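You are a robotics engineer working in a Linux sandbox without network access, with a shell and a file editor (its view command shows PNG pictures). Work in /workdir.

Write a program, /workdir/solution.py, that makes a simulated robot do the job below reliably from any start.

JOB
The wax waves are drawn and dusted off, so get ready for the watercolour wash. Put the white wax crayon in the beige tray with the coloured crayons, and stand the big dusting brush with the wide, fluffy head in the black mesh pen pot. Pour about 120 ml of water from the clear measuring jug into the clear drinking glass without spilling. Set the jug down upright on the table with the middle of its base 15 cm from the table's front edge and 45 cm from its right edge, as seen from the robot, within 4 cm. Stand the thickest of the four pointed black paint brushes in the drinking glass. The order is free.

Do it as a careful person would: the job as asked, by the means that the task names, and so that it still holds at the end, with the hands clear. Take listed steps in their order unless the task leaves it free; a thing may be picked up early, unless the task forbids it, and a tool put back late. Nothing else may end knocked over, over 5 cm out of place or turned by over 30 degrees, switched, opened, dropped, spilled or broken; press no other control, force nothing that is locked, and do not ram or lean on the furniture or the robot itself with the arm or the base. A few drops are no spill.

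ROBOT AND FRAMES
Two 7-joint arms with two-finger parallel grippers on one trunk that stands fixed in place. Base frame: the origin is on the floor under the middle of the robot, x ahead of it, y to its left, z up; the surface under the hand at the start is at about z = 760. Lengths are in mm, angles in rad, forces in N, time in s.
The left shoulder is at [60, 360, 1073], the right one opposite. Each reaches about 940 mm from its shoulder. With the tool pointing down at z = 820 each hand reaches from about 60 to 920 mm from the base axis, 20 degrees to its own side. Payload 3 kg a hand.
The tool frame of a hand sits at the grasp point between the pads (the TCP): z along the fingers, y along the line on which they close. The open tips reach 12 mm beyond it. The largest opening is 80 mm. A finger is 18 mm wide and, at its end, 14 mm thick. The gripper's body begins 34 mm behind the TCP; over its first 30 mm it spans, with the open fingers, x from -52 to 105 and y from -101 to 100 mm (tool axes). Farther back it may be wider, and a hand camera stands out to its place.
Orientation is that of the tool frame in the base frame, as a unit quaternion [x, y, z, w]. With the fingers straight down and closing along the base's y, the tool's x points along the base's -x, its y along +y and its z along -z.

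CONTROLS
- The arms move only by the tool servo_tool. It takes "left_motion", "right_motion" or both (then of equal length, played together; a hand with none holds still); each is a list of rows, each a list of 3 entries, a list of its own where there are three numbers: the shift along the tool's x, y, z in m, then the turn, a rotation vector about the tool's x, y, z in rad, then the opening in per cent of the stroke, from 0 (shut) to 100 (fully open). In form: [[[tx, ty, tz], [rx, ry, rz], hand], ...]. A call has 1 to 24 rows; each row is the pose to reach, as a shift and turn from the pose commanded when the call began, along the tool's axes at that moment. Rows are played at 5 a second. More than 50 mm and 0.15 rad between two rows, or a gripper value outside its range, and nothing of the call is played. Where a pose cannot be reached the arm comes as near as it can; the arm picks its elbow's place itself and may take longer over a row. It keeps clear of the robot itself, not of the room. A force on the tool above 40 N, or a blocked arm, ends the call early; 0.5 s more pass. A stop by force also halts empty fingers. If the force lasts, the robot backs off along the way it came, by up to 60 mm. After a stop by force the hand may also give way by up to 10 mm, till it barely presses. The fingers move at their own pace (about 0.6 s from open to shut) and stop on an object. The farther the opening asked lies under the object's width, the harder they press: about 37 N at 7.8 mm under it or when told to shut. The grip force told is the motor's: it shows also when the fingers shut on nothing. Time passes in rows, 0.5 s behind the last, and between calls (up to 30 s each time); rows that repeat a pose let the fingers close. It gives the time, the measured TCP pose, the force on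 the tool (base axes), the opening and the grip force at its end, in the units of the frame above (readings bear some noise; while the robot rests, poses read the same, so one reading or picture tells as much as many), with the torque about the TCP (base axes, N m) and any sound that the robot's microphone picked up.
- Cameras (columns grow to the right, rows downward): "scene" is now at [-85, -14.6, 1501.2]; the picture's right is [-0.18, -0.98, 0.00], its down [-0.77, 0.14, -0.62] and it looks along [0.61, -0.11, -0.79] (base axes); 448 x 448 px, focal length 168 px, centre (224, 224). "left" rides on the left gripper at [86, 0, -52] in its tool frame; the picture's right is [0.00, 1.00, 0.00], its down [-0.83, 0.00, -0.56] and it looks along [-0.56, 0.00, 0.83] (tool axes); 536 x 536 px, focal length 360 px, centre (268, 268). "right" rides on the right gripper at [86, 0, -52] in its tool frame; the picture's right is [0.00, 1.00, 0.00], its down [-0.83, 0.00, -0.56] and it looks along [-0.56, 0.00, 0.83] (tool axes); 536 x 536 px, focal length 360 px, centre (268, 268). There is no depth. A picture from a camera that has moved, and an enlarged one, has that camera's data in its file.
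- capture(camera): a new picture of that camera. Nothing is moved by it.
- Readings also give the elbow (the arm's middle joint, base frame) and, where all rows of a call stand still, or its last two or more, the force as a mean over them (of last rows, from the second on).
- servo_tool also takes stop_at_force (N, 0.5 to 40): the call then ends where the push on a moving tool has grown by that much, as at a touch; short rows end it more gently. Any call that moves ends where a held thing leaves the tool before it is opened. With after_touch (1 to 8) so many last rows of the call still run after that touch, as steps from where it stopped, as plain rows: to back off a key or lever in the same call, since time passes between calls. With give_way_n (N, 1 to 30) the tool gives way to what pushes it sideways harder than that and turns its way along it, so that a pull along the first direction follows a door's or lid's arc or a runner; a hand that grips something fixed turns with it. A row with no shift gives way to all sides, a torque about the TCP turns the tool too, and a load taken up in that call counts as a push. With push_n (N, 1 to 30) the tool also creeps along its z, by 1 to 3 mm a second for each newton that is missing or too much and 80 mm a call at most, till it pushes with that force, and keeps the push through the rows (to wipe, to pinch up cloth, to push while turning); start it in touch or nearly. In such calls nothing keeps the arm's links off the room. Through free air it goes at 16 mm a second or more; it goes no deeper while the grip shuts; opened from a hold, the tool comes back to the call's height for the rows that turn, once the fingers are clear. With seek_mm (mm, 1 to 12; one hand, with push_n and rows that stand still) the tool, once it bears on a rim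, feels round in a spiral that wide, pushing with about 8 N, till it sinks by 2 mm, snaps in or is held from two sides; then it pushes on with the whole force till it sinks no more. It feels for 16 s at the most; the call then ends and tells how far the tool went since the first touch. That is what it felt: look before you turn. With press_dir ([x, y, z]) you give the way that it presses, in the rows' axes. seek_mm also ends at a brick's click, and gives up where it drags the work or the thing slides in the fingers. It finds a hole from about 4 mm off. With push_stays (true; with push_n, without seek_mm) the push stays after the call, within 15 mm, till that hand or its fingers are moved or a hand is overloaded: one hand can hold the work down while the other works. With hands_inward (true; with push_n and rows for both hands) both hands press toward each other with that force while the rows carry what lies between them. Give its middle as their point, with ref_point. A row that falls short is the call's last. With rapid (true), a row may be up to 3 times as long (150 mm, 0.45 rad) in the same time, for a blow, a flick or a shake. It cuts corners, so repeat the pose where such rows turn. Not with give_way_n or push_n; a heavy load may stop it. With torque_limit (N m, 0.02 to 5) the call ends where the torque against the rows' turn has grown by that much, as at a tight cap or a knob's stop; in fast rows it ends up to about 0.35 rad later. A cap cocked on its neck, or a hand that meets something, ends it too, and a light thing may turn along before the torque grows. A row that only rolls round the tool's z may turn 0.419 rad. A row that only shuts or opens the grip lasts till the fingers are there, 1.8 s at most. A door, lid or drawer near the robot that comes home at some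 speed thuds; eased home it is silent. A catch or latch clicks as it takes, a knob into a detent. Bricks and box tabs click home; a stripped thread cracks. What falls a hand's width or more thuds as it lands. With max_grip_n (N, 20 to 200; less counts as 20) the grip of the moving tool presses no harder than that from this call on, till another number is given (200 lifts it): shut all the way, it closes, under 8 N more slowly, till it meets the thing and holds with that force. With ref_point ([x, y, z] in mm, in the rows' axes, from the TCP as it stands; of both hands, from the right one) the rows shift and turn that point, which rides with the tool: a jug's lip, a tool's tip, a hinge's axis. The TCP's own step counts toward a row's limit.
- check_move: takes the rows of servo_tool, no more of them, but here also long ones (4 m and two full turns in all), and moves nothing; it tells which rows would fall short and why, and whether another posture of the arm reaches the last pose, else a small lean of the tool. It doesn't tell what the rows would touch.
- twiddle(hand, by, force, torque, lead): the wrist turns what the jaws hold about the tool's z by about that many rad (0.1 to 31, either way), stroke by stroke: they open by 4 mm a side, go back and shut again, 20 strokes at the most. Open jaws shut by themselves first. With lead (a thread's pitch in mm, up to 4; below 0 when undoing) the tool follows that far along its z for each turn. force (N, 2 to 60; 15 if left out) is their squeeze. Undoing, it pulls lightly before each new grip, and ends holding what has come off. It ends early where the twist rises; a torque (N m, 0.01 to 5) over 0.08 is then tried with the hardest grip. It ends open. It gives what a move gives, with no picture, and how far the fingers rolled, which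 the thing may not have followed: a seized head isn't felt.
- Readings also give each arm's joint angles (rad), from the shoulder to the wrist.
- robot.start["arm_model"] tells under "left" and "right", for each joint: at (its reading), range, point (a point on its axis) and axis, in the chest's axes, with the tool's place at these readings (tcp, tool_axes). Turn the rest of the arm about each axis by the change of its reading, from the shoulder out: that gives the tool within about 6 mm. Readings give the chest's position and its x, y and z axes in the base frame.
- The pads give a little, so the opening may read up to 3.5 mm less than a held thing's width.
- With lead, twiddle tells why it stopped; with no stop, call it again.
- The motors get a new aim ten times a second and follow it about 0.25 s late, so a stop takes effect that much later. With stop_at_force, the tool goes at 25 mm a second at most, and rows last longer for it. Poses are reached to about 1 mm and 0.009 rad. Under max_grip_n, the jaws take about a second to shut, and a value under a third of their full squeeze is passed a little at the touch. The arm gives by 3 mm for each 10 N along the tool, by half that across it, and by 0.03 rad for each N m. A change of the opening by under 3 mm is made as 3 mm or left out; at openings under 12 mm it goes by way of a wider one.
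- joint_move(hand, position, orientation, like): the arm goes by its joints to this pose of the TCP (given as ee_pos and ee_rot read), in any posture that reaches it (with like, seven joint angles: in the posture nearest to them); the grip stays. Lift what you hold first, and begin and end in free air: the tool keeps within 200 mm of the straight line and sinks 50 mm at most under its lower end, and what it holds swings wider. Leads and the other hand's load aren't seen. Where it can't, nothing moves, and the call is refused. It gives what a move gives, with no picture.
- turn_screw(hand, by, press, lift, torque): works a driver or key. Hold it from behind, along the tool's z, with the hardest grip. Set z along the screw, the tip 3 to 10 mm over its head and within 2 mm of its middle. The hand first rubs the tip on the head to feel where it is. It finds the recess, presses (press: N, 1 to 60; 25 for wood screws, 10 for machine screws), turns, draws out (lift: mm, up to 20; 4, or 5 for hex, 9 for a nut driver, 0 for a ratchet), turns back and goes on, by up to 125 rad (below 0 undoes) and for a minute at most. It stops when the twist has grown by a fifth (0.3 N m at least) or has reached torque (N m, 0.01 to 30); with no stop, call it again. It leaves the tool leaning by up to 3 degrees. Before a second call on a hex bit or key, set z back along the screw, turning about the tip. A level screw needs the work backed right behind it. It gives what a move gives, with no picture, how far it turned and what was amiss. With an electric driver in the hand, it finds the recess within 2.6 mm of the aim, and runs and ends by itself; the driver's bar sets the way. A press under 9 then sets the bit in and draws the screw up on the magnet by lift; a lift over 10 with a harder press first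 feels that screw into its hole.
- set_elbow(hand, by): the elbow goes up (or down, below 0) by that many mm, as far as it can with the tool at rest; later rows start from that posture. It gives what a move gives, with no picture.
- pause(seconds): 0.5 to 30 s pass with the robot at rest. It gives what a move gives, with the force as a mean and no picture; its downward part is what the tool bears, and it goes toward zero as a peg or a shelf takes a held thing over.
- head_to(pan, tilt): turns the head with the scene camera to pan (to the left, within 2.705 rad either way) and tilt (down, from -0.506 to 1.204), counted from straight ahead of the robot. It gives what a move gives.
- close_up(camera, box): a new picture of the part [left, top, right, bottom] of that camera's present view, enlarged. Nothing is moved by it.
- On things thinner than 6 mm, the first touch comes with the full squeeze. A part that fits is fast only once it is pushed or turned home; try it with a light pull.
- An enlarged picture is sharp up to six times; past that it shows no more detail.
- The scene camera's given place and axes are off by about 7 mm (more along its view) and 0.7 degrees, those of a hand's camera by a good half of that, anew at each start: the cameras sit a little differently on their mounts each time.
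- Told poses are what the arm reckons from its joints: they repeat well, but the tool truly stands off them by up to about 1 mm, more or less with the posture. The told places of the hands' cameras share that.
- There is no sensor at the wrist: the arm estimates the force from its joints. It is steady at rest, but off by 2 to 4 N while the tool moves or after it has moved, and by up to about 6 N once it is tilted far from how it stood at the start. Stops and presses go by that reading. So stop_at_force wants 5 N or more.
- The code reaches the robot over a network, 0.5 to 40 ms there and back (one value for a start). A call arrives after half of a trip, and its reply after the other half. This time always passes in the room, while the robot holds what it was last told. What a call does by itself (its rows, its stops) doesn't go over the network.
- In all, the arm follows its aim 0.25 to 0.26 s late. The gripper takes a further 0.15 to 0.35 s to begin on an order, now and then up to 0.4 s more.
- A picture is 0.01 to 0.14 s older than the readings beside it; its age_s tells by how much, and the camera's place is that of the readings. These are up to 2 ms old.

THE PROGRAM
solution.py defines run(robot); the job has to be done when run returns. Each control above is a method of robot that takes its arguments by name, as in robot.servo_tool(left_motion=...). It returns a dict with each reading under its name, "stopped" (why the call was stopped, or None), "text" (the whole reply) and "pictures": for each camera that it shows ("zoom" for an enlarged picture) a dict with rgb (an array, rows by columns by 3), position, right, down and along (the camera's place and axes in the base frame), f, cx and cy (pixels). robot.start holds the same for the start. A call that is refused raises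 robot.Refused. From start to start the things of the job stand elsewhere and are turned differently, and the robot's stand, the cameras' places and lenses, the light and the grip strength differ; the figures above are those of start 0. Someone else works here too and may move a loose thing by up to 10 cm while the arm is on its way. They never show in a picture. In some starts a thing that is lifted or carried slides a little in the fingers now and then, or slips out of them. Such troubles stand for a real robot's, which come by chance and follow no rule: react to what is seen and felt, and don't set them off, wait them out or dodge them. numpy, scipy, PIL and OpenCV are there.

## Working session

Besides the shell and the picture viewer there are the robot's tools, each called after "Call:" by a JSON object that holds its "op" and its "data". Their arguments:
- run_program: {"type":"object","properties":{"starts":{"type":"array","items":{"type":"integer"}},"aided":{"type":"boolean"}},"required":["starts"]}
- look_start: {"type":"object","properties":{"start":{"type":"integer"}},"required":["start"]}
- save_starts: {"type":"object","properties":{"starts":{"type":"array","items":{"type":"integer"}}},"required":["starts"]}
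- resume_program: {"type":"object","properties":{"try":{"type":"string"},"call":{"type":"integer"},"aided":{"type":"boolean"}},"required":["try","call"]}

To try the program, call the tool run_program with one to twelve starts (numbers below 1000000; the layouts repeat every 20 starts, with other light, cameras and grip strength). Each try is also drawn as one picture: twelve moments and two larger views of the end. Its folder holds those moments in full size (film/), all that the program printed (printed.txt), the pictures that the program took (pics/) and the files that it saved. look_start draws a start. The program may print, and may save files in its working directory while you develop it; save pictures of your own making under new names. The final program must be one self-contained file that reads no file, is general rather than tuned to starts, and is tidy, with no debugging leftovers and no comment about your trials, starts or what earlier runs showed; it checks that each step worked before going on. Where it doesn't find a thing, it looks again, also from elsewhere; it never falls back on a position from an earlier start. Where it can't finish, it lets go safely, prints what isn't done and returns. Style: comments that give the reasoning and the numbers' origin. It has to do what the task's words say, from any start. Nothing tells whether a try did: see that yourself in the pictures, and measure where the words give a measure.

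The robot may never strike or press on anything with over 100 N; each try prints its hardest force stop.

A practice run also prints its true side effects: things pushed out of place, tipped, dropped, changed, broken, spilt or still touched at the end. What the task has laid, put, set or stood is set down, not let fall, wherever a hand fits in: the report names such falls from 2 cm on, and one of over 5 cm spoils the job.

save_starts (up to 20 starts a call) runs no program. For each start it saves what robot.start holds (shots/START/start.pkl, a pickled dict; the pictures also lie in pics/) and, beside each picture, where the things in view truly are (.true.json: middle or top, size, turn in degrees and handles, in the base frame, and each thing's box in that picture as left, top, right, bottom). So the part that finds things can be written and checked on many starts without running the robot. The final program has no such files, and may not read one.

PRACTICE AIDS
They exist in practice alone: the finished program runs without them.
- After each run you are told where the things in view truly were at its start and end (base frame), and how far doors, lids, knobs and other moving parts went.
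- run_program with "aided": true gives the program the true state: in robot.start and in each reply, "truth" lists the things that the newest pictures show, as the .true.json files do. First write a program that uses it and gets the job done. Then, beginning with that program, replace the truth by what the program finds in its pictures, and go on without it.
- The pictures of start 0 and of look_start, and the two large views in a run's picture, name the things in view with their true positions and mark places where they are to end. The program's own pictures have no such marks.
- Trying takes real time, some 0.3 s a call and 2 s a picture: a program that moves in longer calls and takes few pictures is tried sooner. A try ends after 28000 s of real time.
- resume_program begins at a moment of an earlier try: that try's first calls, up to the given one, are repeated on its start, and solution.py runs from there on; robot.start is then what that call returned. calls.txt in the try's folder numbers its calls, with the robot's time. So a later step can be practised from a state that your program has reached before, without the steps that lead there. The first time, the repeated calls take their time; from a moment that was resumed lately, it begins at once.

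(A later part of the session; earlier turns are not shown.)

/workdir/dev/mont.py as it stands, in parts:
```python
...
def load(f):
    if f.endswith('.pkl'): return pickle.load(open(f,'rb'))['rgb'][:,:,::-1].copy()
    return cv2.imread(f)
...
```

View /workdir/runs/028_start216/film.png

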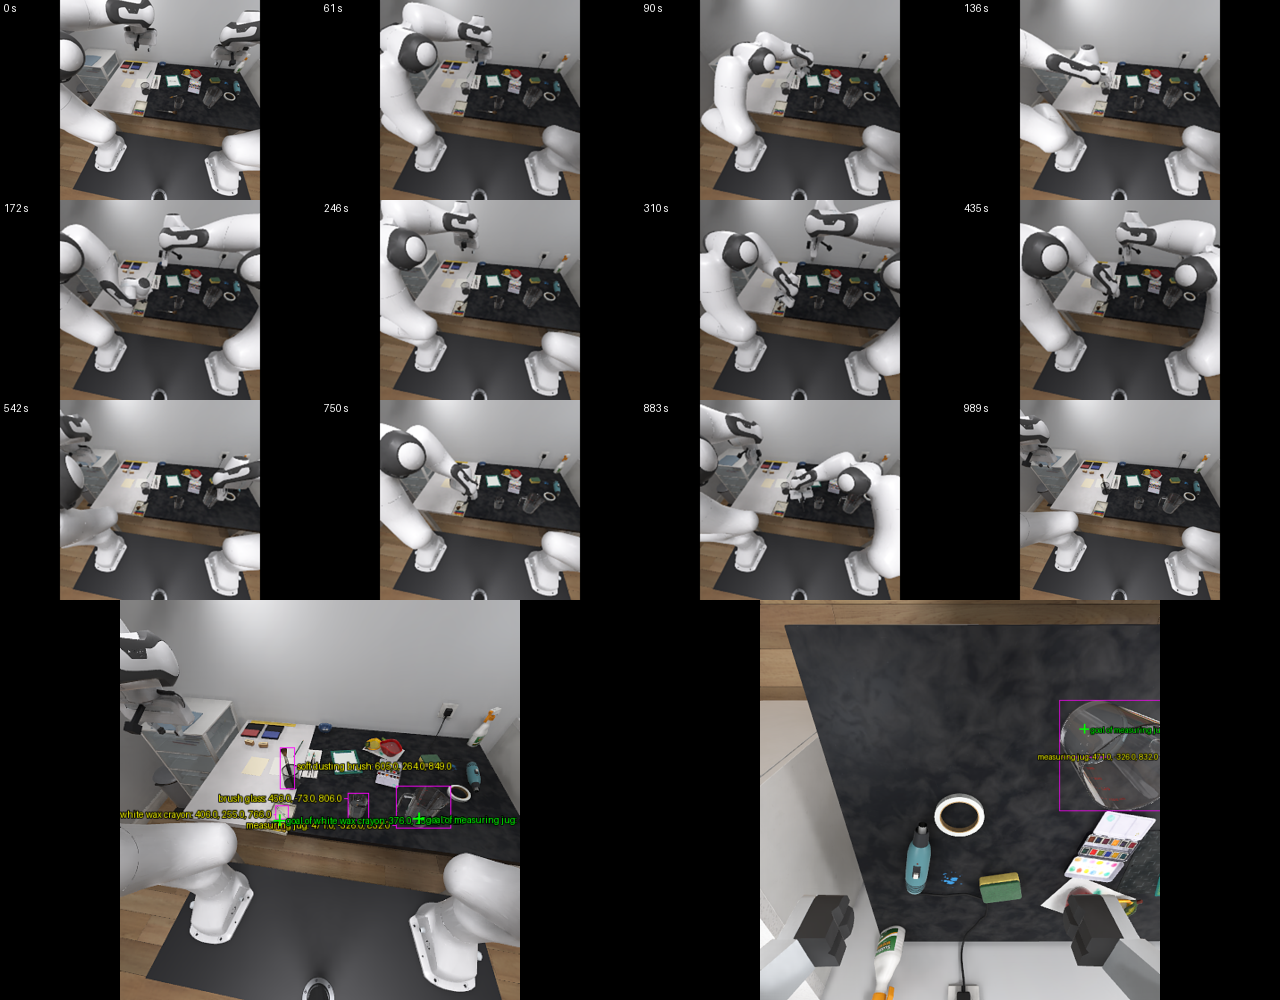

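```bash
cd /workdir/runs/028_start216; grep -v -E "hold jug|level|calm" log.txt | cut -c1-150 | sed -n 141,200p; sed -n 1,50p ../../src/c_things.py; grep -n -A16 "def fit_perch" ../../src/*.py | cut -d- -f3- | cut -c1-140
```

```text
[1626|718] standing 78 True 1.02 (421.4,-66.4,854.3 y-16 t50)
[1637|726] best left None None 0 (472.1,-74.6,1042.9 y-0 t53) [-0.1  1.1  1.2  1.2 -0.2  1.9 -2. ]
[1657|739] best right None None 0 (399.8,-560.5,1149.4 y-180 t0) [-0.2 -0.6 -0.3  2.4 -0.2  1.3 -0.4]
[1674|750] best left 438 (12.8, 0) 8 (469.1,192.4,853.3 y-39 t0) [ 0.5  0.1 -0.1  2.6  0.   0.4 -3.5]
[1683|755] best right 57 (0.3, 0) 22 (635.2,78.5,1096.2 y-75 t6) [ 0.5  0.6  0.2  1.2  0.   1.3 -1.2]
[1684|755] spot pen pot [79] True (587.5,251.5,760.0 y0 t0) same 0.95 other 0.36
[1686|755] spot dusting brush [80] True (429.7,222.0,770.0 y139 t3) same 0.78 other 0.51
[1700|765] just_moved dusting brush 81 False
[1712|771] TROUBLE the fingers did not get the dusting brush
[1724|780] best left None None 0 (464.0,192.4,852.9 y-41 t0) [ 0.2  0.1  0.2  2.6 -0.1  0.4 -3.4]
[1736|788] best right None None 0 (401.1,-560.9,1148.1 y-180 t0) [-0.1 -0.5 -0.3  2.4 -0.2  1.3 -0.4]
[1752|799] best left 438 (13.0, 0) 8 (463.7,193.4,853.5 y-40 t0) [ 0.3  0.1  0.1  2.6 -0.   0.4 -3.4]
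[1759|804] best right 57 (0.3, 0) 22 (635.6,78.4,1098.9 y-75 t6) [ 0.5  0.6  0.2  1.2  0.   1.3 -1.2]
[1760|804] spot pen pot [82] True (588.0,251.8,760.0 y0 t0) same 0.95 other 0.34
[1762|804] spot dusting brush [83] True (426.4,223.6,770.0 y138 t3) same 0.79 other 0.51
[1775|813] just_moved dusting brush 84 False
[1784|820] TROUBLE the fingers did not get the dusting brush
[1796|828] best left None None 0 (460.1,193.7,853.0 y-42 t0) [ 0.2  0.1  0.2  2.6 -0.   0.4 -3.5]
[1808|837] best right None None 0 (401.6,-560.4,1152.3 y-180 t0) [-0.1 -0.5 -0.3  2.4 -0.2  1.3 -0.4]
[1809|837] best left None None 0 (400.2,559.5,1150.0 y-180 t0) [-0.8 -0.5  0.2  2.4  0.1  1.3 -0.6]
[1823|848] best right 274 (7.8, 0) 4 (415.0,235.9,856.6 y-42 t25) [ 0.8  0.8  0.4  1.4 -0.8  1.2 -0.9]
[1828|851] best left 21 (0.2, 0) 75 (541.6,424.8,1099.1 y105 t6) [-0.4 -0.2  0.2  2.2  0.2  1.1 -1.6]
[1829|851] spot pen pot [85] True (587.7,250.9,760.0 y0 t0) same 0.84 other 0.31
[1831|851] spot dusting brush [86] True (427.7,220.5,770.0 y136 t3) same 0.87 other 0.58
[1845|861] just_moved dusting brush 87 False
[1854|865] took dusting brush right (416.9,232.9,775.9 y-44 t25) at [17. -0.  5.] width 15.2 42.9
[1883|877] best right 70 (0.5, 0) 17 (476.4,75.7,890.3 y-164 t25) [0.5 0.6 0.3 1.6 0.1 1.3 0.5]
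[1933|902] best left 24 (0.7, 0) 30 (498.5,82.2,856.3 y16 t15) [-0.   0.4  0.5  2.2 -0.   0.8 -2.3]
[1947|910] best right 135 (3.5, 0) 51 (684.1,-75.1,1159.7 y-45 t6) [ 0.1  0.5  0.4  1.2 -0.1  1.5 -1.9]
[1948|910] spot glass [88] True (457.6,-72.6,760.0 y0 t0) same 0.50 other 0.3
[1948|910] spot pen pot [88] True (588.8,250.8,760.0 y0 t0) same 0.95 other 0.44
[1950|910] spot dusting brush [89] True (449.9,68.5,770.0 y16 t3) same 0.75 other 0.42
[1968|920] best left 24 (0.6, 0) 24 (487.3,79.5,854.3 y16 t15) [-0.   0.4  0.6  2.2 -0.   0.8 -2.3]
[1979|926] best right 63 (2.4, 0) 56 (650.4,-37.7,1098.5 y-45 t6) [ 0.2  0.4  0.4  1.4 -0.1  1.3 -1.8]
[1980|926] spot glass [90] True (457.5,-72.6,760.0 y0 t0) same 0.61 other 0.28
[1980|926] spot pen pot [90] True (588.4,250.8,760.0 y0 t0) same 0.95 other 0.44
[1983|926] spot dusting brush [91] True (450.1,68.9,770.0 y17 t3) same 0.79 other 0.45
[2000|936] just_moved dusting brush 92 False
[2008|939] took dusting brush left (487.3,80.0,775.1 y17 t15) at [39. -0.  3.] width 14.2 43.4
[2027|948] best left 2 (2.3, 0) 20 (630.4,275.3,1022.1 y30 t50) [-0.1  0.   0.3  2.3 -1.5  0.5 -1.2]
[2036|952] best right 34 (4.9, 0) 32 (530.9,-5.4,1096.0 y-105 t26) [ 0.2 -0.   0.4  2.2  0.5  0.7 -1. ]
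[2037|952] spot pen pot [93] True (588.3,251.5,760.0 y0 t0) same 0.87 other 0.29
[2037|952] hold dusting brush 93 True 1.03 [0.1 5.3 0.1] [-2.1  0.   1.3] (622.9,270.9,981.3 y29 t73)
[2042|954] best left 2 (1.1, 0) 21 (631.0,276.3,1024.4 y30 t44) [-0.1  0.   0.3  2.3 -1.3  0.5 -1.4]
[2043|954] spot pen pot [94] True (588.3,251.6,760.0 y0 t0) same 0.87 other 0.27
[2044|954] hold dusting brush 94 True 1.02 [0.  5.5 0.1] [0.  0.2 0.3] (621.2,270.2,986.9 y31 t68)
[2068|966] felt left 5.4 (612.0,265.3,896.7 y30 t45) [0.9, -1.7, -1.0]
[2069|966] spot pen pot [95] True (588.1,251.2,760.0 y0 t0) same 0.76 other 0.27
[2079|972] spot pen pot [96] True (588.4,251.5,760.0 y0 t0) same 0.80 other 0.28
[2079|972] standing 96 True 0.96 (605.7,265.5,848.2 y33 t58)
[2097|984] best right 68 (0.1, 0) 241 (474.7,-319.7,1031.9 y-105 t29) [-0.1 -0.2  0.3  2.4 -0.4  1.2 -0.9]
[2098|984] spot jug [97] True (471.0,-339.8,760.0 y86 t0) same 0.56 other 0.27
[2104|989] end 377 MB 131


# ------------------------------------------------------------------ the things

@dataclass(eq=False)
class Thing:
    """A vessel has its origin under its base; a stick at its middle, with x toward its head."""
    name: str
    parts: list
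    balls: np.ndarray        # its bulk, to keep clear of
    yaw_steps: int           # turns to try in a search; 1 for a round thing
    least_score: float       # a match under this is something else
    rest: np.ndarray = field(default_factory=frame)  # how it lies on the table
    profile: tuple = ()      # places along its axis, with the radius there (inside, of a cup)
    pose: np.ndarray = None  # where it was last seen
    fallen: bool = False     # it was not set down where it is
    perch: np.ndarray = field(default_factory=frame)  # how something under it lifts and tilts it

    def resting(self, x, y, yaw):
        return frame([x, y, TABLE]) @ turn(yaw * Z) @ self.rest @ self.perch

    def resting_under(self, pose):
        return self.resting(*place(pose)[:2], azimuth(pose[:3, 0]))

    def leeway(self):
        """How far from its last place it may be: someone moves things by up to 100 mm, and what falls rolls on."""
        return 260 if self.fallen else 130

    def height(self):
        """Of its top over the table, as it stands now."""
        return (balls_at(self.pose, self.balls) @ [0, 0, 1, 1]).max() - TABLE

    def distance(self, point):
        """Of its middle from a point, as seen from above."""
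        return np.linalg.norm((place(self.pose) - point)[:2])

    def shift(self, pose_a, pose_b):
        """How far any part of it moves from one pose to the other."""
        return np.linalg.norm(carried(pose_a, self.balls[:, :3]) - carried(pose_b, self.balls[:, :3]), axis=1).max()

    def radius(self, along):
        return np.interp(along, *np.transpose(self.profile))

    def coincides(self, pose, other):
        """Whether most of this thing, at that pose, would lie in the other's place."""
        taken = cv2.convexHull(balls_at(other.pose, other.balls)[:, :2].astype(np.float32))
        points = balls_at(pose, self.balls)[::1 + len(self.balls) // 24, :2]
        return np.mean([cv2.pointPolygonTest(taken, tuple(map(float, p)), True) > -8 for p in points]) > 0.5


../../src/b_vision.py:314:def fit_perch(thing, views):
    """Find how high and how steeply a stick lies near its place, from the views of two sides."""
    around = place(thing.pose)[:2]
    poses = [pose @ turn(pitch * DEG * Y) for lift in range(0, 41, 8) for pose in sweep(
        replace(thing, perch=frame(lift * Z)), views, around - 40, around + 40, [], 2) for pitch in range(-15, 16, 3)]
    pose, match = best_fit(thing.parts, views, np.array(poses), 4, (3, 2, 3), (0, 2 * DEG, 2 * DEG))
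    if match >= 0.9 * thing.least_score:  # the clutter under it spoils its outline
        thing.perch = thing.perch @ inverse(thing.resting_under(pose)) @ pose
        thing.pose = pose
```

```bash
cd /workdir/runs; for d in 013_* 019_* 020_* 024_* 025_* 028_*; do grep -H -B2 "slipped out" $d/log.txt 2>/dev/null | grep -E "slipped" | sed 's/log.txt//' | cut -c1-100; done
```

```text
013_start74/:[1076|364] TROUBLE the thick paint brush slipped out of the fingers
013_start75/:[501|212] TROUBLE the jug slipped out of the fingers
019_start108/:[233|86] TROUBLE the white crayon slipped out of the fingers
019_start116/:[241|95] TROUBLE the white crayon slipped out of the fingers
019_start116/:[1983|583] TROUBLE the white crayon slipped out of the fingers
020_start112/:[1257|373] TROUBLE the thick paint brush slipped out of the fingers
024_start200/:[303|143] TROUBLE the dusting brush slipped out of the fingers
024_start200/:[1121|398] TROUBLE the thick paint brush slipped out of the fingers
025_start213/:[1116|310] TROUBLE the jug slipped out of the fingers
028_start216/:[277|113] TROUBLE the white crayon slipped out of the fingers
028_start216/:[504|236] TROUBLE the dusting brush slipped out of the fingers
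028_start219/:[1159|296] TROUBLE the jug slipped out of the fingers
028_start221/:[1313|382] TROUBLE the thick paint brush slipped out of the fingers
028_start223/:[1344|421] TROUBLE the thick paint brush slipped out of the fingers
```

```bash
cd /workdir/runs; for d in 013_start74 020_start112 024_start200 028_start221 028_start223; do echo == $d; grep -B3 -A9 "slipped out" $d/log.txt | grep -v -E "best .* t(4|9|29)\)" | cut -c1-140; done; echo; grep -B4 -A3 "slipped out" 013_start75/log.txt 025_start213/log.txt | cut -c1-170
```

```text
== 013_start74
[1026|343] spot thick paint brush [44] True (672.5,250.3,766.0 y-90 t0) same 0.81 other 0.66
[1059|357] took thick paint brush left (678.5,304.9,775.9 y-90 t25) at [-55.   0.  10.] width 7.6 24.2
[1059|357] best left None None 0 (679.0,304.4,820.8 y-91 t25) [ 0.1  0.6 -0.1  1.9  0.7  0.8  1. ]
[1076|364] TROUBLE the thick paint brush slipped out of the fingers
[1088|369] best left 364 (5.8, 0) 12 (684.4,304.9,856.2 y-90 t25) [ 0.1  0.6 -0.1  1.9  0.7  0.8  1.1]
[1096|374] best right 124 (8.1, 0) 5 (562.6,140.8,1088.9 y-105 t21) [ 0.4  0.4  0.4  1.7  0.1  0.8 -0.6]
[1097|374] spot pen pot [45] False (642.6,440.7,760.0 y0 t0) same 0.37 other 0.43
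[1099|374] spot thick paint brush [46] False (678.3,250.1,766.0 y-90 t0) same 0.61 other 0.6
[1116|383] spot pen pot [47] True (642.1,440.6,760.0 y0 t0) same 0.79 other 0.43
[1124|386] spot thick paint brush [48] True (668.3,236.9,766.0 y-99 t0) same 0.75 other 0.86
[1134|390] best left 472 (6.4, 0) 14 (685.3,306.0,855.6 y-99 t25) [ 0.1  0.6 -0.1  1.8  0.6  0.9  1. ]
== 020_start112
[1216|352] spot thick paint brush [41] True (628.6,208.3,766.0 y-84 t0) same 0.82 other 0.55
[1240|366] took thick paint brush left (626.2,232.8,775.9 y-84 t25) at [-25.  -0.  10.] width 9.6 27.0
[1240|366] best left None None 0 (625.9,233.0,791.3 y-85 t25) [-0.3  0.6  0.5  2.1  0.4  0.4  1.4]
[1257|373] TROUBLE the thick paint brush slipped out of the fingers
[1266|378] best left 36 (0.1, 0) 14 (625.6,232.5,855.8 y-85 t25) [-0.4  0.5  0.6  2.2  0.4  0.5  1.4]
[1273|382] best right 120 (3.0, 0) 27 (405.1,77.3,1160.3 y-120 t6) [ 0.4 -0.1  0.5  2.   0.1  1.2 -0.2]
[1275|382] spot glass [42] True (450.4,114.1,760.0 y0 t0) same 0.59 other 0.28
[1275|382] spot pen pot [42] True (590.0,435.7,760.0 y0 t0) same 0.59 other 0.38
[1292|382] spot thick paint brush [43] True (602.9,202.3,766.0 y-85 t0) same 0.77 other 0.67
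[1306|390] best left 36 (0.1, 0) 8 (600.9,227.4,855.8 y-86 t25) [-0.4  0.4  0.6  2.3  0.4  0.5  1.4]
[1313|395] best right 46 (3.4, 0) 27 (346.8,101.8,1043.3 y-135 t21) [ 0.3 -0.2  0.7  2.4  0.   0.5  0.2]
[1315|395] spot glass [44] True (448.2,115.9,760.0 y0 t0) same 0.58 other 0.33
[1315|395] spot pen pot [44] True (591.6,440.1,760.0 y0 t0) same 0.85 other 0
== 024_start200
[274|126] spot dusting brush [16] True (346.9,238.0,770.0 y-92 t3) same 0.83 other 0.46
[289|136] just_moved dusting brush 17 False
[296|140] took dusting brush left (344.9,188.6,775.9 y88 t25) at [50.  0.  3.] width 13.3 36.1
[303|143] TROUBLE the dusting brush slipped out of the fingers
[318|152] spot dusting brush [18] True (360.9,232.7,770.0 y-93 t3) same 0.84 other 0.62
[344|168] perch dusting brush [19, 20] 0.84 (360.2,233.2,770.4 y-93 t3)
[355|175] best left 165 (3.3, 0) 7 (358.1,183.0,856.0 y87 t25) [ 0.4 -0.   0.2  2.7 -0.5  0.8 -0.5]
[361|179] best right 48 (0.2, 0) 74 (345.7,-88.5,1098.8 y-120 t6) [ 0.1 -0.6  0.5  2.5  0.4  1.1 -0.6]
[363|179] spot glass [21] True (432.3,65.9,760.0 y0 t0) same 0.70 other 0.37
[364|179] spot dusting brush [22] True (360.2,232.3,770.4 y-93 t3) same 0.80 other 0.45
--
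[1101|384] spot glass [45] True (434.2,64.2,760.0 y0 t0) same 0.71 other 0.34
[1103|384] spot thick paint brush [46] True (633.1,85.8,766.0 y81 t0) same 0.90 other 0.63
[1115|394] just_moved thick paint brush 47 False
[1121|398] TROUBLE the thick paint brush slipped out of the fingers
[1135|408] spot thick paint brush [48] True (636.9,83.0,766.0 y83 t0) same 0.90 other 0.61
[1153|421] best left 33 (-2.5, 0) 184 (580.0,98.7,991.5 y165 t10) [-0.2  0.3  0.7  1.9 -0.2  1.2  0.3]
[1156|421] perch thick paint brush [49, 50] 0.89 (637.5,83.7,765.6 y83 t0)
[1169|430] best left 36 (0.0, 0) 13 (635.6,59.3,856.3 y83 t25) [ 0.1  0.8  0.6  1.6 -0.9  1.3 -0.6]
[1176|434] best right 45 (0.1, 0) 38 (308.5,-62.2,1098.2 y-135 t6) [ 0.1 -0.8  0.7  2.6  0.5  1.2 -0.3]
[1177|434] spot glass [51] True (433.9,64.1,760.0 y0 t0) same 0.66 other 0.35
[1179|434] spot thick paint brush [52] True (635.1,83.8,765.6 y82 t0) same 0.90 other 0.61
== 028_start221
[1288|365] spot thick paint brush [44] True (534.7,37.7,766.0 y-74 t0) same 0.93 other 0.63
[1302|376] just_moved thick paint brush 45 False
[1308|380] took thick paint brush left (527.7,61.3,775.9 y-74 t25) at [-25.  -0.  10.] width 9.5 42.0
[1313|382] TROUBLE the thick paint brush slipped out of the fingers
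[1328|392] spot thick paint brush [46] True (534.2,40.7,766.0 y-75 t0) same 0.89 other 0.8
[1352|406] perch thick paint brush [47, 48] 0.9 (533.1,44.8,765.7 y-75 t0)
[1379|425] best left 36 (1.6, 0) 19 (527.3,68.8,856.8 y-75 t25) [0.5 0.3 0.1 2.3 1.  0.3 1.4]
[1385|429] best right 121 (1.8, 0) 29 (231.4,-49.6,1087.6 y-120 t21) [ 0.3 -1.1  0.7  2.8  0.8  1.  -0.6]
[1386|429] spot glass [49] True (386.7,219.6,760.0 y0 t0) same 0.61 other 0.29
[1388|429] spot thick paint brush [50] True (532.3,44.0,765.7 y-73 t0) same 0.92 other 0.56
== 028_start223
[1322|405] spot thick paint brush [48] True (560.9,-9.5,766.0 y-86 t0) same 0.84 other 0.48
[1335|416] just_moved thick paint brush 49 False
[1341|419] took thick paint brush left (559.1,15.1,775.9 y-86 t25) at [-25.  -0.  10.] width 9.7 44.3
[1344|421] TROUBLE the thick paint brush slipped out of the fingers
[1359|431] spot thick paint brush [50] True (553.3,-7.4,766.0 y-88 t0) same 0.85 other 0.71
[1381|445] perch thick paint brush [51, 52] 0.85 (555.1,-9.1,764.7 y-89 t1)
[1402|462] best left 36 (0.7, 0) 6 (554.6,16.0,855.7 y-89 t25) [0.2 0.5 0.4 2.2 0.5 0.4 1.6]
[1408|466] best right 43 (3.7, 0) 51 (290.5,-20.5,1042.9 y-150 t21) [-0.1 -1.   1.1  2.7  1.   0.9 -0.2]
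[1409|466] spot glass [53] True (475.3,-46.6,760.0 y0 t0) same 0.70 other 0.35
[1409|466] spot pen pot [53] True (525.4,250.6,760.0 y0 t0) same 0.90 other 0.3

013_start75/log.txt-[455|194] best left 24 (0.2, 0) 38 (288.1,-152.8,1099.3 y120 t6) [ 0.4 -0.   0.7  2.1  0.   1.   0.1]
013_start75/log.txt-[456|194] spot jug [18] True (379.5,-306.3,760.0 y-47 t0) same 0.73 other 0.48
013_start75/log.txt-[478|205] took jug right (429.2,-366.1,876.0 y-139 t0) at [ 79.  -0. 116.] width 48.1 31.4
013_start75/log.txt-[478|205] best right None None 0 (429.8,-365.9,921.8 y-139 t0) [ 0.4 -0.3 -0.4  2.8 -0.2  0.6 -0.6]
013_start75/log.txt:[501|212] TROUBLE the jug slipped out of the fingers
013_start75/log.txt-[548|215] best right 1 (0.4, 0) 1 (429.9,-365.2,955.8 y-139 t0) [ 0.4 -0.4 -0.4  2.8 -0.2  0.7 -0.5]
013_start75/log.txt-[565|220] best left 24 (0.2, 0) 38 (289.3,-151.5,1099.4 y120 t6) [ 0.5 -0.   0.7  2.1  0.   1.   0.1]
013_start75/log.txt-[572|220] spot jug [20] False (378.5,-305.7,760.0 y-49 t0) same 0.22 other 0.37
--
025_start213/log.txt-[1055|300] hold jug 43 True 0.70 [-0.4  0.2 -0.2] [-1.5  2.3 11.7] (578.9,-122.4,896.1 y-30 t73)
025_start213/log.txt-[1055|300] level 43 46.5 117
025_start213/log.txt-[1092|305] level 44 45.5 113
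025_start213/log.txt-[1094|305] calm 44.5 44.0
025_start213/log.txt:[1116|310] TROUBLE the jug slipped out of the fingers
025_start213/log.txt-[1173|332] best right 24 (0.2, 0) 249 (564.4,-136.2,1031.8 y90 t29) [0.2 0.  0.1 2.2 0.7 0.9 1.4]
025_start213/log.txt-[1175|332] spot jug [46] True (533.7,-107.3,760.0 y-34 t0) same 0.13 other 0.53
025_start213/log.txt-[1178|334] best right 24 (0.0, 0) 251 (534.4,-128.9,1031.1 y90 t29) [ 0.3 -0.1  0.1  2.3  0.7  0.8  1.4]
```

```bash
cd /workdir; cat src/a_geometry.py; sed -n 50,81p src/c_things.py; sed -n 104,135p src/c_things.py; cat dev/x3.py dev/x4.py
```

```text
"""Get a craft table ready for a watercolour wash with a two-armed robot.

The white crayon goes into its tray, the dusting brush into the pen pot, 120 ml of
water from the jug into the glass, the jug to its place, the thick brush into the glass.

Every thing is found by fitting a small model of its outline and colours to the
pictures. It is looked at again just before the hand gets there, and once more
afterwards. While one hand holds something, the camera of the other watches it.

Units are mm, rad and N. A pose is a 4 x 4 matrix, in the base frame unless said
otherwise. The sizes of the things were measured in enlarged pictures. A match runs
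from 0 to about 1. Grasps, ways and camera places are ranked by costs: about 1 for a
slight drawback, 5 for a grave one, and infinite for what will not do.
"""
import copy
import functools
import itertools
from dataclasses import dataclass, field, replace

import cv2
import numpy as np
from scipy.optimize import least_squares
from scipy.spatial import cKDTree
from scipy.spatial.transform import Rotation

TABLE = 760.0  # height of the table top
DEG = np.pi / 180
X, Y, Z = np.eye(3)


# ------------------------------------------------------------------ geometry

def unit(v):
    return v / np.maximum(np.linalg.norm(v, axis=-1, keepdims=True), 1e-9)


def heading(angle):
    """The level unit vector(s) at this azimuth."""
    return np.stack([np.cos(angle), np.sin(angle), np.zeros_like(angle, float)], -1)


def azimuth(v):
    return float(np.arctan2(v[1], v[0]))


def nearest_turn(angle, to=0.0):
    """The same direction as angle, within half a turn of another one."""
    return to + (angle - to + np.pi) % (2 * np.pi) - np.pi


def frame(at=(0, 0, 0), axes=None):
    pose = np.eye(4)
    pose[:3, 3] = at
    if axes is not None:
        pose[:3, :3] = axes
    return pose


def turn(rotation_vector):
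    return frame(axes=cv2.Rodrigues(np.asarray(rotation_vector, float))[0])


def rotation_of(pose):
    return Rotation.from_matrix(pose[:3, :3]).as_rotvec()


def inverse(pose):
    return frame(-pose[:3, :3].T @ pose[:3, 3], pose[:3, :3].T)


def place(pose):
    return pose[..., :3, 3]


def raised(pose, height):
    return frame(Z * height) @ pose


def carried(pose, points):
    """Points of a thing's own frame, for one pose or a stack of poses."""
    return points @ np.swapaxes(pose[..., :3, :3], -1, -2) + pose[..., None, :3, 3]


def apart(a, b):
    """Distance and angle between two poses."""
    return np.linalg.norm(place(a) - place(b)), np.linalg.norm(rotation_of(inverse(a) @ b))


def ramp(value, low, high):
    return np.clip((value - low) / (high - low), 0, 1)


def balls_along(a, b, radius, spacing=None):
    """A rod from a to b as rows of x, y, z and radius."""
    a, b = np.asarray(a, float), np.asarray(b, float)
    count = int(np.ceil(np.linalg.norm(b - a) / (spacing or radius))) + 1
    return np.column_stack([np.linspace(a, b, count), np.full(count, float(radius))])


def balls_at(pose, balls):
    centres = carried(pose, balls[:, :3])
    return np.concatenate([centres, np.broadcast_to(balls[:, 3:], (*centres.shape[:-1], 1))], -1)


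def gap(balls, obstacles):
    """The least free distance between a set of balls, or each of a stack of sets, and the obstacles."""
    distance, index = cKDTree(obstacles[:, :3]).query(balls[..., :3], k=3)
    return ((distance - obstacles[index, 3]).min(-1) - balls[..., 3]).min(-1)


def lowest(balls):
    """The height of their underside over the table."""
    return (balls[..., 2] - balls[..., 3]).min(-1) - TABLE


# ------------------------------------------------------------------ the hand's shape

SIDE = {"left": 1, "right": -1}
CAMERA = frame([86, 0, -52]) @ turn(-34.16 * DEG * Y) @ turn(90 * DEG * Z)  # in the tool frame, as the robot tells it
DOWN = turn(np.pi * X)  # the fingers straight down, the tool's x along x
WRIST = 207  # from the TCP back to the level of the wrist's joints


def finger_balls(opening):
    """The fingers are 18 x 14 mm at the tip and twice as thick at the root."""
    return np.array([[x, side * (opening / 2 + out), z, r]
                     for side in (-1, 1) for x in (-3, 3)
                     for z, out, r in ((4, 6, 7.5), (-4, 6.5, 7.5), (-16, 14, 10), (-27, 19, 12))])


# The gripper's flat body, the wrist, the camera on its stalk, and the block on the other side.
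PALM_BALLS = np.vstack([*(balls_along([0, -81, z], [0, 81, z], 23) for z in (-54, -72, -90)),
                        balls_along([0, 0, -140], [0, 0, -WRIST - 30], 52, 30),
                        balls_along([30, 0, -100], [80, 0, -80], 20), [[97, 0, -66, 27]],
                        balls_along([-38, 0, -56], [-38, 0, -74], 19)])


def hand_balls(*openings):
    return np.vstack([*map(finger_balls, openings), PALM_BALLS])


def tip_height(pose):
    """Of the finger tips' lower corners over the table; they reach 12 mm past the TCP and 9 mm to its sides."""
    return pose[2, 3] + 12 * pose[2, 2] - 9 * abs(pose[2, 0]) - TABLE


def swing_and_yaw(pose):
    """Split a tool pose's turn into a yaw with the fingers straight down, and a swing from there."""
    axis = np.cross(-Z, pose[:3, 2])
    swing = unit(axis) * np.arctan2(np.linalg.norm(axis), -pose[2, 2])
    return swing, azimuth((turn(-swing) @ pose)[:3, 0])


def looking_at(target, distance, bearing, elevation):
    """The tool pose that puts the hand's camera at this bearing and elevation from a point."""
    outward = heading(bearing) * np.cos(elevation) + Z * np.sin(elevation)
    right = heading(bearing - np.pi / 2)
    return frame(target + outward * distance,
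                 np.column_stack([right, np.cross(right, outward), -outward])) @ inverse(CAMERA)

def wall_balls(base_radius, rim_radius, height):
    return np.array([[*(heading(a) * (np.interp(z, [0, height], [base_radius, rim_radius]) - 4) + Z * z), 5]
                     for z in np.linspace(5, height - 4, int(height / 12)) for a in np.arange(0, 360, 12) * DEG])


def stick(name, profile, parts, yaw_steps, least_score, rest):
    along = np.arange(profile[0][0], profile[-1][0], 5.0)
    balls = np.column_stack([np.outer(along, X), np.interp(along, *np.transpose(profile))])
    return Thing(name, [replace(part, spin=0) for part in parts], balls, yaw_steps, least_score, rest, profile)


def across(profile, places, weight=1.0):
    """Short edges across the top of a stick, where its colour changes."""
    radii = np.interp(places, *np.transpose(profile))
    return lines([([s, -0.6 * r, 0.8 * r], [s, 0.6 * r, 0.8 * r]) for s, r in zip(places, radii)], 2.0, weight)


def make_glass():
    parts = [ring(38.7, 91.5, 1.5), ring(33, 12), *flanks([(0, 35.5), (92, 39.5)], 15, 85, Z, 0.3)]
    return Thing("glass", parts, wall_balls(36, 40, 92), 1, 0.45, profile=((12, 33), (92, 37)))


def make_pot():
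    parts = [ring(40.5, 97, 1.5), ring(37.5, 97), ring(39, 3), *flanks([(0, 39.5), (98, 39.5)], 15, 85, Z, 0.3),
             Part("black", ring(39, 97).points, weight=0.5), patch("black", (-20, 0, 20), (-20, 0, 20), 4, 0.5)]
    return Thing("pen pot", parts, wall_balls(40, 41, 98), 1, 0.58, profile=((4, 38), (98, 37.5)))


JUG_LIP = np.array([-72.0, 0, 145])  # the jug's x points to its handle



def make_crayon():
    """White on white paper: it is known by the two black bands on its wrapper."""
    profile = ((-44, 4.2), (33, 4.2), (44, 1.5))
    top = (-2.4, -0.8, 0.8, 2.4)
    back, front = (-35, -33, -28, -26), (14, 16, 21, 23)
    parts = [contrast((-42, -41, -40, -39), back, top, 3), contrast((-22, -21, -20, -19), back, top, 3),
             contrast((7, 8, 9, 10), front, top, 3), contrast((28, 30, 32, 34), front, top, 3),
             patch("white", (-41, -20, -12, 2, 9, 30, 34), (-2, 2), 3, 2), patch("grey", range(-40, 41, 5), (0,), 3, 2),
             *(patch("not busy", range(-40, 41, 10), (side,), -3) for side in (-16, 16)),
             *flanks(profile, -42, 34), across(profile, [-36, -29, 12.5, 19.5])]
    return stick("white crayon", profile, parts, 60, 0.83, frame(Z * 7))


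def make_duster():
    profile = ((-100, 3.2), (-50, 7.3), (-20, 9.6), (0, 10), (24, 8.4), (60, 7), (90, 17), (102, 6))
    parts = [patch("warm", (67, 74), (-4, 4), 4), patch("warm", (82, 90), (-10, 0, 10)),
             patch("white", (36, 42, 48, 54), (-2, 2), 5), patch("black", range(-90, 20, 10), weight=1.5),
             *flanks(profile, -95, 20), *flanks(profile, 26, 85), across(profile, [24, 60], 0.3)]
    return stick("dusting brush", profile, parts, 90, 0.76, frame(Z * 10) @ turn(-3 * DEG * Y))


def make_paint_brush():
    """Only the thickest of the pointed brushes fills this outline: 12 mm wide, with a 34 mm head."""
    profile = ((-116, 2), (-50, 4.8), (-10, 5.9), (35, 5.5), (78, 4.3), (92, 5.9), (114, 0.5))
    parts = [patch("warm", (83, 93, 104)), patch("warm", (89, 96), (-3.5, 3.5)),
             patch("white", (47, 55, 63, 71), (0,), 4), patch("black", range(-90, 30, 10), weight=1.5),
             patch("not warm", (80, 90, 100), (-11, 11)),
             *flanks(profile, -105, 28), *flanks(profile, 36, 98), across(profile, [35, 78], 0.3)]
    return stick("thick paint brush", profile, parts, 120, 0.78, frame(Z * 6))

def _which(robot):
    for k in range(20):
        s=_pk.load(open(f'/workdir/shots/{k}/start.pkl','rb'))
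        if np.allclose(s['left_ee_pos'],robot.start['left_ee_pos'],atol=1.5) and np.allclose(s['right_ee_pos'],robot.start['right_ee_pos'],atol=1.5): return k
def _inject_slips(names,rng,lo=.3,hi=1.):
    f=Hand.follow; todo=list(names)
    def follow(h,poses,**o):
        if h.load is not None and h.load.name in todo and len(poses)>18:
            todo.remove(h.load.name); r=int(len(poses)*rng.uniform(lo,hi)); f(h,poses[:r])
            _log('INJECT slip',h.load.name,_ps(h.pose()@h.held)); h.asked_opening=h.width+14; f(h,[h.pose()]*5); h.asked_opening=0
            return f(h,[h.pose()]*6) and f(h,poses[r:])
        return f(h,poses,**o)
    Hand.follow=follow
def _inject_shift(names,rng):
    t=Job.take; todo=list(names)
    def take(j,h,g):
        if j.thing.name in todo:
            todo.remove(j.thing.name); s=rng.choice([-1,1])*rng.uniform(25,50); d=frame(j.thing.pose[:3,0]*[1,1,0]*s)
            _log('INJECT shift',j.thing.name,s); j.thing.pose=d@j.thing.pose; g=replace(g,tool=d@g.tool)
        return t(j,h,g)
    Job.take=take
def _x(robot):
    k=_which(robot); rng=np.random.default_rng(k+_SEED); b=Bench(robot); look_round(b,3)
    c,d,j,p=CrayonJob(b,b.crayon,b.tray),DusterJob(b,b.duster,b.pot),JugJob(b),PaintBrushJob(b,b.brush,b.glass); j.poured=120
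    jobs=_scenario(k,rng,robot,b,c,d,j,p)
    again=[x for x in jobs if not carry_out(robot,x)]; print('undone',[x.title for x in again if not carry_out(robot,x)])
    for h in (b.left,b.right): attempt(robot,lambda:b.park(h),2)
_run=_x
_SEED=300
def _scenario(k,rng,robot,b,c,d,j,p):
    S=[b.crayon.name,b.duster.name,b.brush.name]
    _inject_slips(S,rng,.1,.6); return [c,d,p]
```

```bash
cd /workdir/runs; for d in 028_*; do echo $d $(grep "standing .* True" $d/log.txt | cut -d' ' -f5-); done; grep -h -A1 "took jug" 02[0458]_*/log.txt >/dev/null; for d in 020_* 024_* 025_* 028_*; do echo $d $(grep "table glass" $d/log.txt | head -1 | cut -d' ' -f5) $(grep "table jug" $d/log.txt | head -1| cut -d' ' -f5,6) $(grep "hold jug" $d/log.txt | head -1 | sed 's/.*(/(/') $(grep "took jug" $d/log.txt | cut -d' ' -f4); done; grep -n -A14 "^def in_sight\|^def settle" ../src/b_vision.py | cut -c1-150
```

```text
028_start216 1.02 (421.4,-66.4,854.3 y-16 t50) 0.96 (605.7,265.5,848.2 y33 t58)
028_start217 0.64 (569.3,329.3,849.1 y166 t57) 1.05 (491.4,-89.2,855.0 y-19 t49)
028_start218 0.57 (561.3,328.7,851.4 y167 t56) 1.02 (435.7,13.7,860.5 y-1 t52)
028_start219 0.67 (557.5,373.3,849.3 y178 t58) 1.03 (433.9,46.6,864.5 y2 t54)
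028_start220 0.6 (570.1,387.7,848.9 y179 t57) 1.05 (400.0,72.1,858.5 y-15 t50)
028_start221 0.96 (555.8,345.2,848.5 y29 t58) 1.05 (355.5,229.5,854.7 y-19 t48)
028_start222 0.73 (569.9,346.0,851.1 y163 t58) 1.05 (318.2,78.9,860.7 y13 t52)
028_start223 0.57 (503.6,257.4,847.0 y166 t60) 1.05 (441.8,-43.2,858.3 y-12 t50)
020_start110 (542.4,171.4,760.0 (526.9,-148.0,760.0 y89 (686.9,170.8,897.6 y0 t35) right
020_start112 (449.9,116.0,760.0 (472.9,-69.6,760.0 y65 (593.6,77.8,899.8 y-16 t38) right
020_start113 (445.4,-40.0,760.0 (356.3,-262.6,760.0 y31 (572.0,-114.2,902.1 y-30 t38) right
020_start117 (525.4,-95.2,760.0 (444.1,-417.7,760.0 y176 (455.0,-208.0,898.8 y-118 t33) right
020_start118 (474.1,11.2,760.0 (384.6,-314.5,760.0 y15 (607.1,-20.8,900.7 y-16 t34) right
020_start119 (472.3,50.4,760.0 (401.6,-301.3,760.0 y-60 (544.3,-63.2,901.6 y-61 t34) right
020_start135 (319.8,-41.7,760.0 (377.8,-308.1,760.0 y-45 (419.6,-138.0,899.9 y-46 t34) right
020_start136 (456.5,-73.2,760.0 (547.5,-351.7,760.0 y169 (322.9,-103.1,901.3 y-164 t33) right
024_start200 (435.0,65.3,760.0 (464.8,-283.3,760.0 y-88 (432.7,-84.1,892.5 y-87 t36) right
024_start201 (387.8,224.3,760.0 (366.0,-196.3,760.0 y6 (249.6,257.6,902.1 y166 t36) right
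024_start202 (353.6,87.5,760.0 (506.6,-152.8,760.0 y-112 (358.7,-54.5,899.2 y-93 t35) right
024_start203 (476.7,-44.2,760.0 (389.0,-309.6,760.0 y72 (595.2,-107.8,902.4 y-30 t34) right
024_start204 (262.8,-113.9,760.0 (443.2,-224.2,760.0 y-156 (261.6,-252.9,901.7 y-90 t35) right
024_start205 (483.0,-14.0,760.0 (401.8,-328.1,760.0 y-38 (581.7,-114.6,902.2 y-46 t37) right
024_start206 (490.4,-70.1,760.0 (461.8,-373.3,760.0 y4 (620.7,-145.1,895.8 y-29 t37) right
024_start207 (442.2,85.6,760.0 (397.2,-186.9,760.0 y169 (303.4,85.3,901.9 y-179 t35) right
025_start208 (432.9,-78.6,760.0 (378.4,-426.9,760.0 y85 (295.4,-114.5,904.5 y-165 t37) right
025_start209 (412.2,63.7,760.0 (477.4,-218.6,760.0 y44 (548.1,22.2,903.0 y-14 t37) right
025_start210 (540.3,169.3,760.0 (524.5,-148.4,760.0 y88 (664.3,92.1,903.2 y-29 t37) right
025_start211 (483.5,-27.5,760.0 (565.0,-235.7,760.0 y95 (616.5,-102.2,900.9 y-31 t40) right
025_start212 (450.5,118.2,760.0 (470.7,-68.8,760.0 y64 (592.1,82.9,900.9 y-15 t37) right
025_start213 (445.3,-43.8,760.0 (353.9,-262.7,760.0 y29 (573.6,-117.0,895.2 y-30 t35) right right
025_start214 (406.8,157.4,760.0 (618.4,5.1,760.0 y-169 (263.2,159.5,901.9 y179 t36) right
025_start215 (320.2,-42.6,760.0 (376.9,-308.3,760.0 y-45 (423.5,-150.2,903.0 y-45 t39) right
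028_start216 (456.4,-72.5,760.0 (547.6,-351.6,760.0 y169 (318.8,-110.2,903.5 y-165 t36) right
028_start217 (525.7,-95.6,760.0 (443.4,-419.2,760.0 y176 (454.1,-222.8,904.8 y-120 t39) right
028_start218 (476.5,12.1,760.0 (387.6,-314.7,760.0 y15 (615.5,-28.1,902.2 y-14 t37) right
028_start219 (471.8,49.9,760.0 (401.2,-303.3,760.0 y-59 (542.0,-71.6,902.1 y-59 t35) right
028_start220 (434.6,64.8,760.0 (464.9,-283.6,760.0 y-88 (429.0,-78.9,901.9 y-89 t35) right
028_start221 (387.9,225.0,760.0 (366.2,-195.9,760.0 y5 (243.6,258.1,901.1 y165 t38) right
028_start222 (352.9,84.9,760.0 (508.1,-154.3,760.0 y-114 (347.3,-57.4,901.7 y-89 t36) right
028_start223 (477.5,-45.1,760.0 (389.0,-309.7,760.0 y72 (598.6,-115.8,902.1 y-29 t36) right
206:def in_sight(parts, view, pose):
207-    """The parts of which the view sees at least half, without those that tell what lies beside the thing."""
208-    return [part for part in parts if not part.kind.startswith("not ")
209-            and view.sees(*view.project(carried(pose, part.points)[None])).mean() >= 0.5]
210-
211-
212-def fit(parts, views, pose, shifts, turns, pivot=None, blurs=(2.0, 1.2, 0.6)):
213-    """The best pose near a guess, and its score, by the cross-entropy method.
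214-
215-    shifts and turns tell how far the guess may be off along and about the pivot's axes.
216-    """
217-    pivot = frame(place(pose)) if pivot is None else pivot
218-    spread = np.array([*shifts, *turns], float)
219-    free = np.flatnonzero(spread)
220-    count = 12 * len(free) ** 2
--
302:def settle(thing, views, pose):
303-    """Refine the place and turn of a thing at rest."""
304-    return fit(thing.parts, views, thing.resting_under(pose),
305-               (3, 3, 0), (0, 0, 0 if thing.yaw_steps == 1 else np.pi / thing.yaw_steps))
306-
307-
308-def search(thing, views, low, high, others):
309-    """The best match for a thing in a part of the table that no other thing explains, and its score."""
310-    matches = [settle(thing, views, pose) for pose in sweep(thing, views, low, high, others, 8)]
311-    return max(matches, key=lambda match: match[1], default=(None, 0.0))
312-
313-
314-def fit_perch(thing, views):
315-    """Find how high and how steeply a stick lies near its place, from the views of two sides."""
316-    around = place(thing.pose)[:2]
```

```bash
cd /workdir/dev; ls; grep -l "class .*Robot\|class Fake\|check_move" *.py
```

```text
a.py
debug.py
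e1.py
e2.py
e3.py
e4.py
e5.py
e6.py
e7.py
e99.py
ed.py
ev.py
good_013.py
lib0.py
mk.sh
mont.py
mounts.pkl
p.py
pours.py
rect.py
t1.py
t10.py
t11.py
t12.py
t13.py
t14.py
t15.py
t15b.py
t16.py
t17.py
t18.py
t19.py
t2.py
t20.py
t21.py
t22.py
t23.py
t3.py
t30.py
t4.py
t5.py
t6.py
t7.py
t8.py
t9.py
tmp_a.py
tmp_b.py
tmp_e.py
v019.py
v020.py
v025.py
water.py
x1.py
x2.py
x3.py
x4.py
x5.py
good_013.py
v019.py
v020.py
v025.py
x2.py
```

```bash
cd /workdir/dev; grep -l "Bench(" t*.py; cat t8.py | head -50; python - <<'EOF'
import pickle,json,glob
s=pickle.load(open('/workdir/shots/3/start.pkl','rb')); print([k for k in s])
print(glob.glob('/workdir/shots/3/pics/*'))
EOF
```

```text
t8.py
"""offline planning feasibility on all layouts"""
from ev import *
import json
class R: pass
def bench_for(k):
    r=R(); r.start=L(f'/workdir/shots/{k}/start.pkl'); b=Bench(r); tr={}
    for f in glob.glob(f'/workdir/shots/{k}/**/*.true.json',recursive=True):
        d=json.load(open(f))
        for t in (d['things'] if isinstance(d,dict) else d):
            if 'centre' in t or t['name'] not in tr: tr[t['name']]=t
    for t in b.things: t.pose=truepose(t,tr)
    b.corner=frame(np.array(tr['front of the craft table']['top'])-[135,750,0])
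    def put(h,p):
        q,m=h.arm.solve(p[None]); h.readings.update({h.name+'_ee_pos':place(p),h.name+'_ee_rot':Rotation.from_matrix(p[:3,:3]).as_quat(),h.name+'_joint angles':q[0]})
    for h in (b.left,b.right):
        h.can_follow=lambda *a:True; h.follow=lambda ps,h=h,**k:put(h,ps[-1]) or True
    b.bare_share=lambda p:1.; b.put=put; g=b.go_to_best; b.last=[]
    def gb(h,c,p):
        i=g(h,c,p); b.last.append(-1 if i is None else round(float(c[i]),1)); return i
    b.go_to_best=gb
    return b
if __name__=='__main__':
  for k,order in itertools.product(range(int(sys.argv[1]),int(sys.argv[2])),eval(sys.argv[3])):
    b=bench_for(k); out=f'{k} '+str([int(gap(balls_at(x.pose,x.balls),balls_at(y.pose,y.balls))) for x,y in ((b.brush,b.pot),(b.duster,b.glass))]); t=time.time()
    for j in (jobs_in_order(b) if order==0 else [DusterJob(b,b.duster,b.pot),PaintBrushJob(b,b.brush,b.glass)][::order]):
        b.last.clear(); h,i=j.approach(j.deliveries)
        if h is None: out+=f'| NONE {b.last} {place(b.left.pose())} {gap(balls_at(b.left.pose(),b.left.shape()),b.obstacles()):.0f} low {lowest(balls_at(b.left.pose(),b.left.shape())):.0f}'; continue
        g=j.grasps()[i]; tool,held=g.tool,g.held; b.put(h,raised(tool,45)); h.load,h.held=j.thing,held
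        c,p=j.deliveries(h,held); i=b.go_to_best(h,c,p)
        if i is None: out+='| NODELIV'; h.load=None; continue
        (j.watch_glass if j.thing is b.jug else j.watch)(h,p[i],lambda x:0)
        out+=f'| {h.name[0]} s{place(inverse(held))[0]:.0f} t{np.arccos(min(1,-tool[2,2]))/DEG:.0f} o{g.opening} {b.last}'
        if j.thing is b.jug:
            out+=f' A{i*15} cam{azimuth(place(h.other.pose()@CAMERA)-place(b.glass.pose))/DEG:.0f}'
            b.park(h.other); c,p=j.places(h,held); i=b.go_to_best(h,c,p); j.watch(h,p[i],lambda x:0); out+=str(b.last[-2:])
        j.thing.pose=p[i][-1]@held; h.load=None; b.put(h,raised(p[i][-1]@frame(-55*Z),90))
    print(out,f'{time.time()-t:.0f}s',flush=True)
['stopped', 'text', 't', 'left_ee_pos', 'left_ee_rot', 'left_ft_force', 'left_wrist_torque', 'left_opening', 'left_finger_force', 'left_joint angles', 'left_elbow', 'right_ee_pos', 'right_ee_rot', 'right_ft_force', 'right_wrist_torque', 'right_opening', 'right_finger_force', 'right_joint angles', 'right_elbow', 'chest position', 'chest axes', 'head pan, tilt', 'pictures', 'arm_model']
['/workdir/shots/3/pics/000_scene.png', '/workdir/shots/3/pics/000_left.json', '/workdir/shots/3/pics/000_left.png', '/workdir/shots/3/pics/000_scene.json', '/workdir/shots/3/pics/000_scene.true.json', '/workdir/shots/3/pics/000_right.true.json', '/workdir/shots/3/pics/000_right.png', '/workdir/shots/3/pics/000_left.true.json', '/workdir/shots/3/pics/000_right.json']
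```

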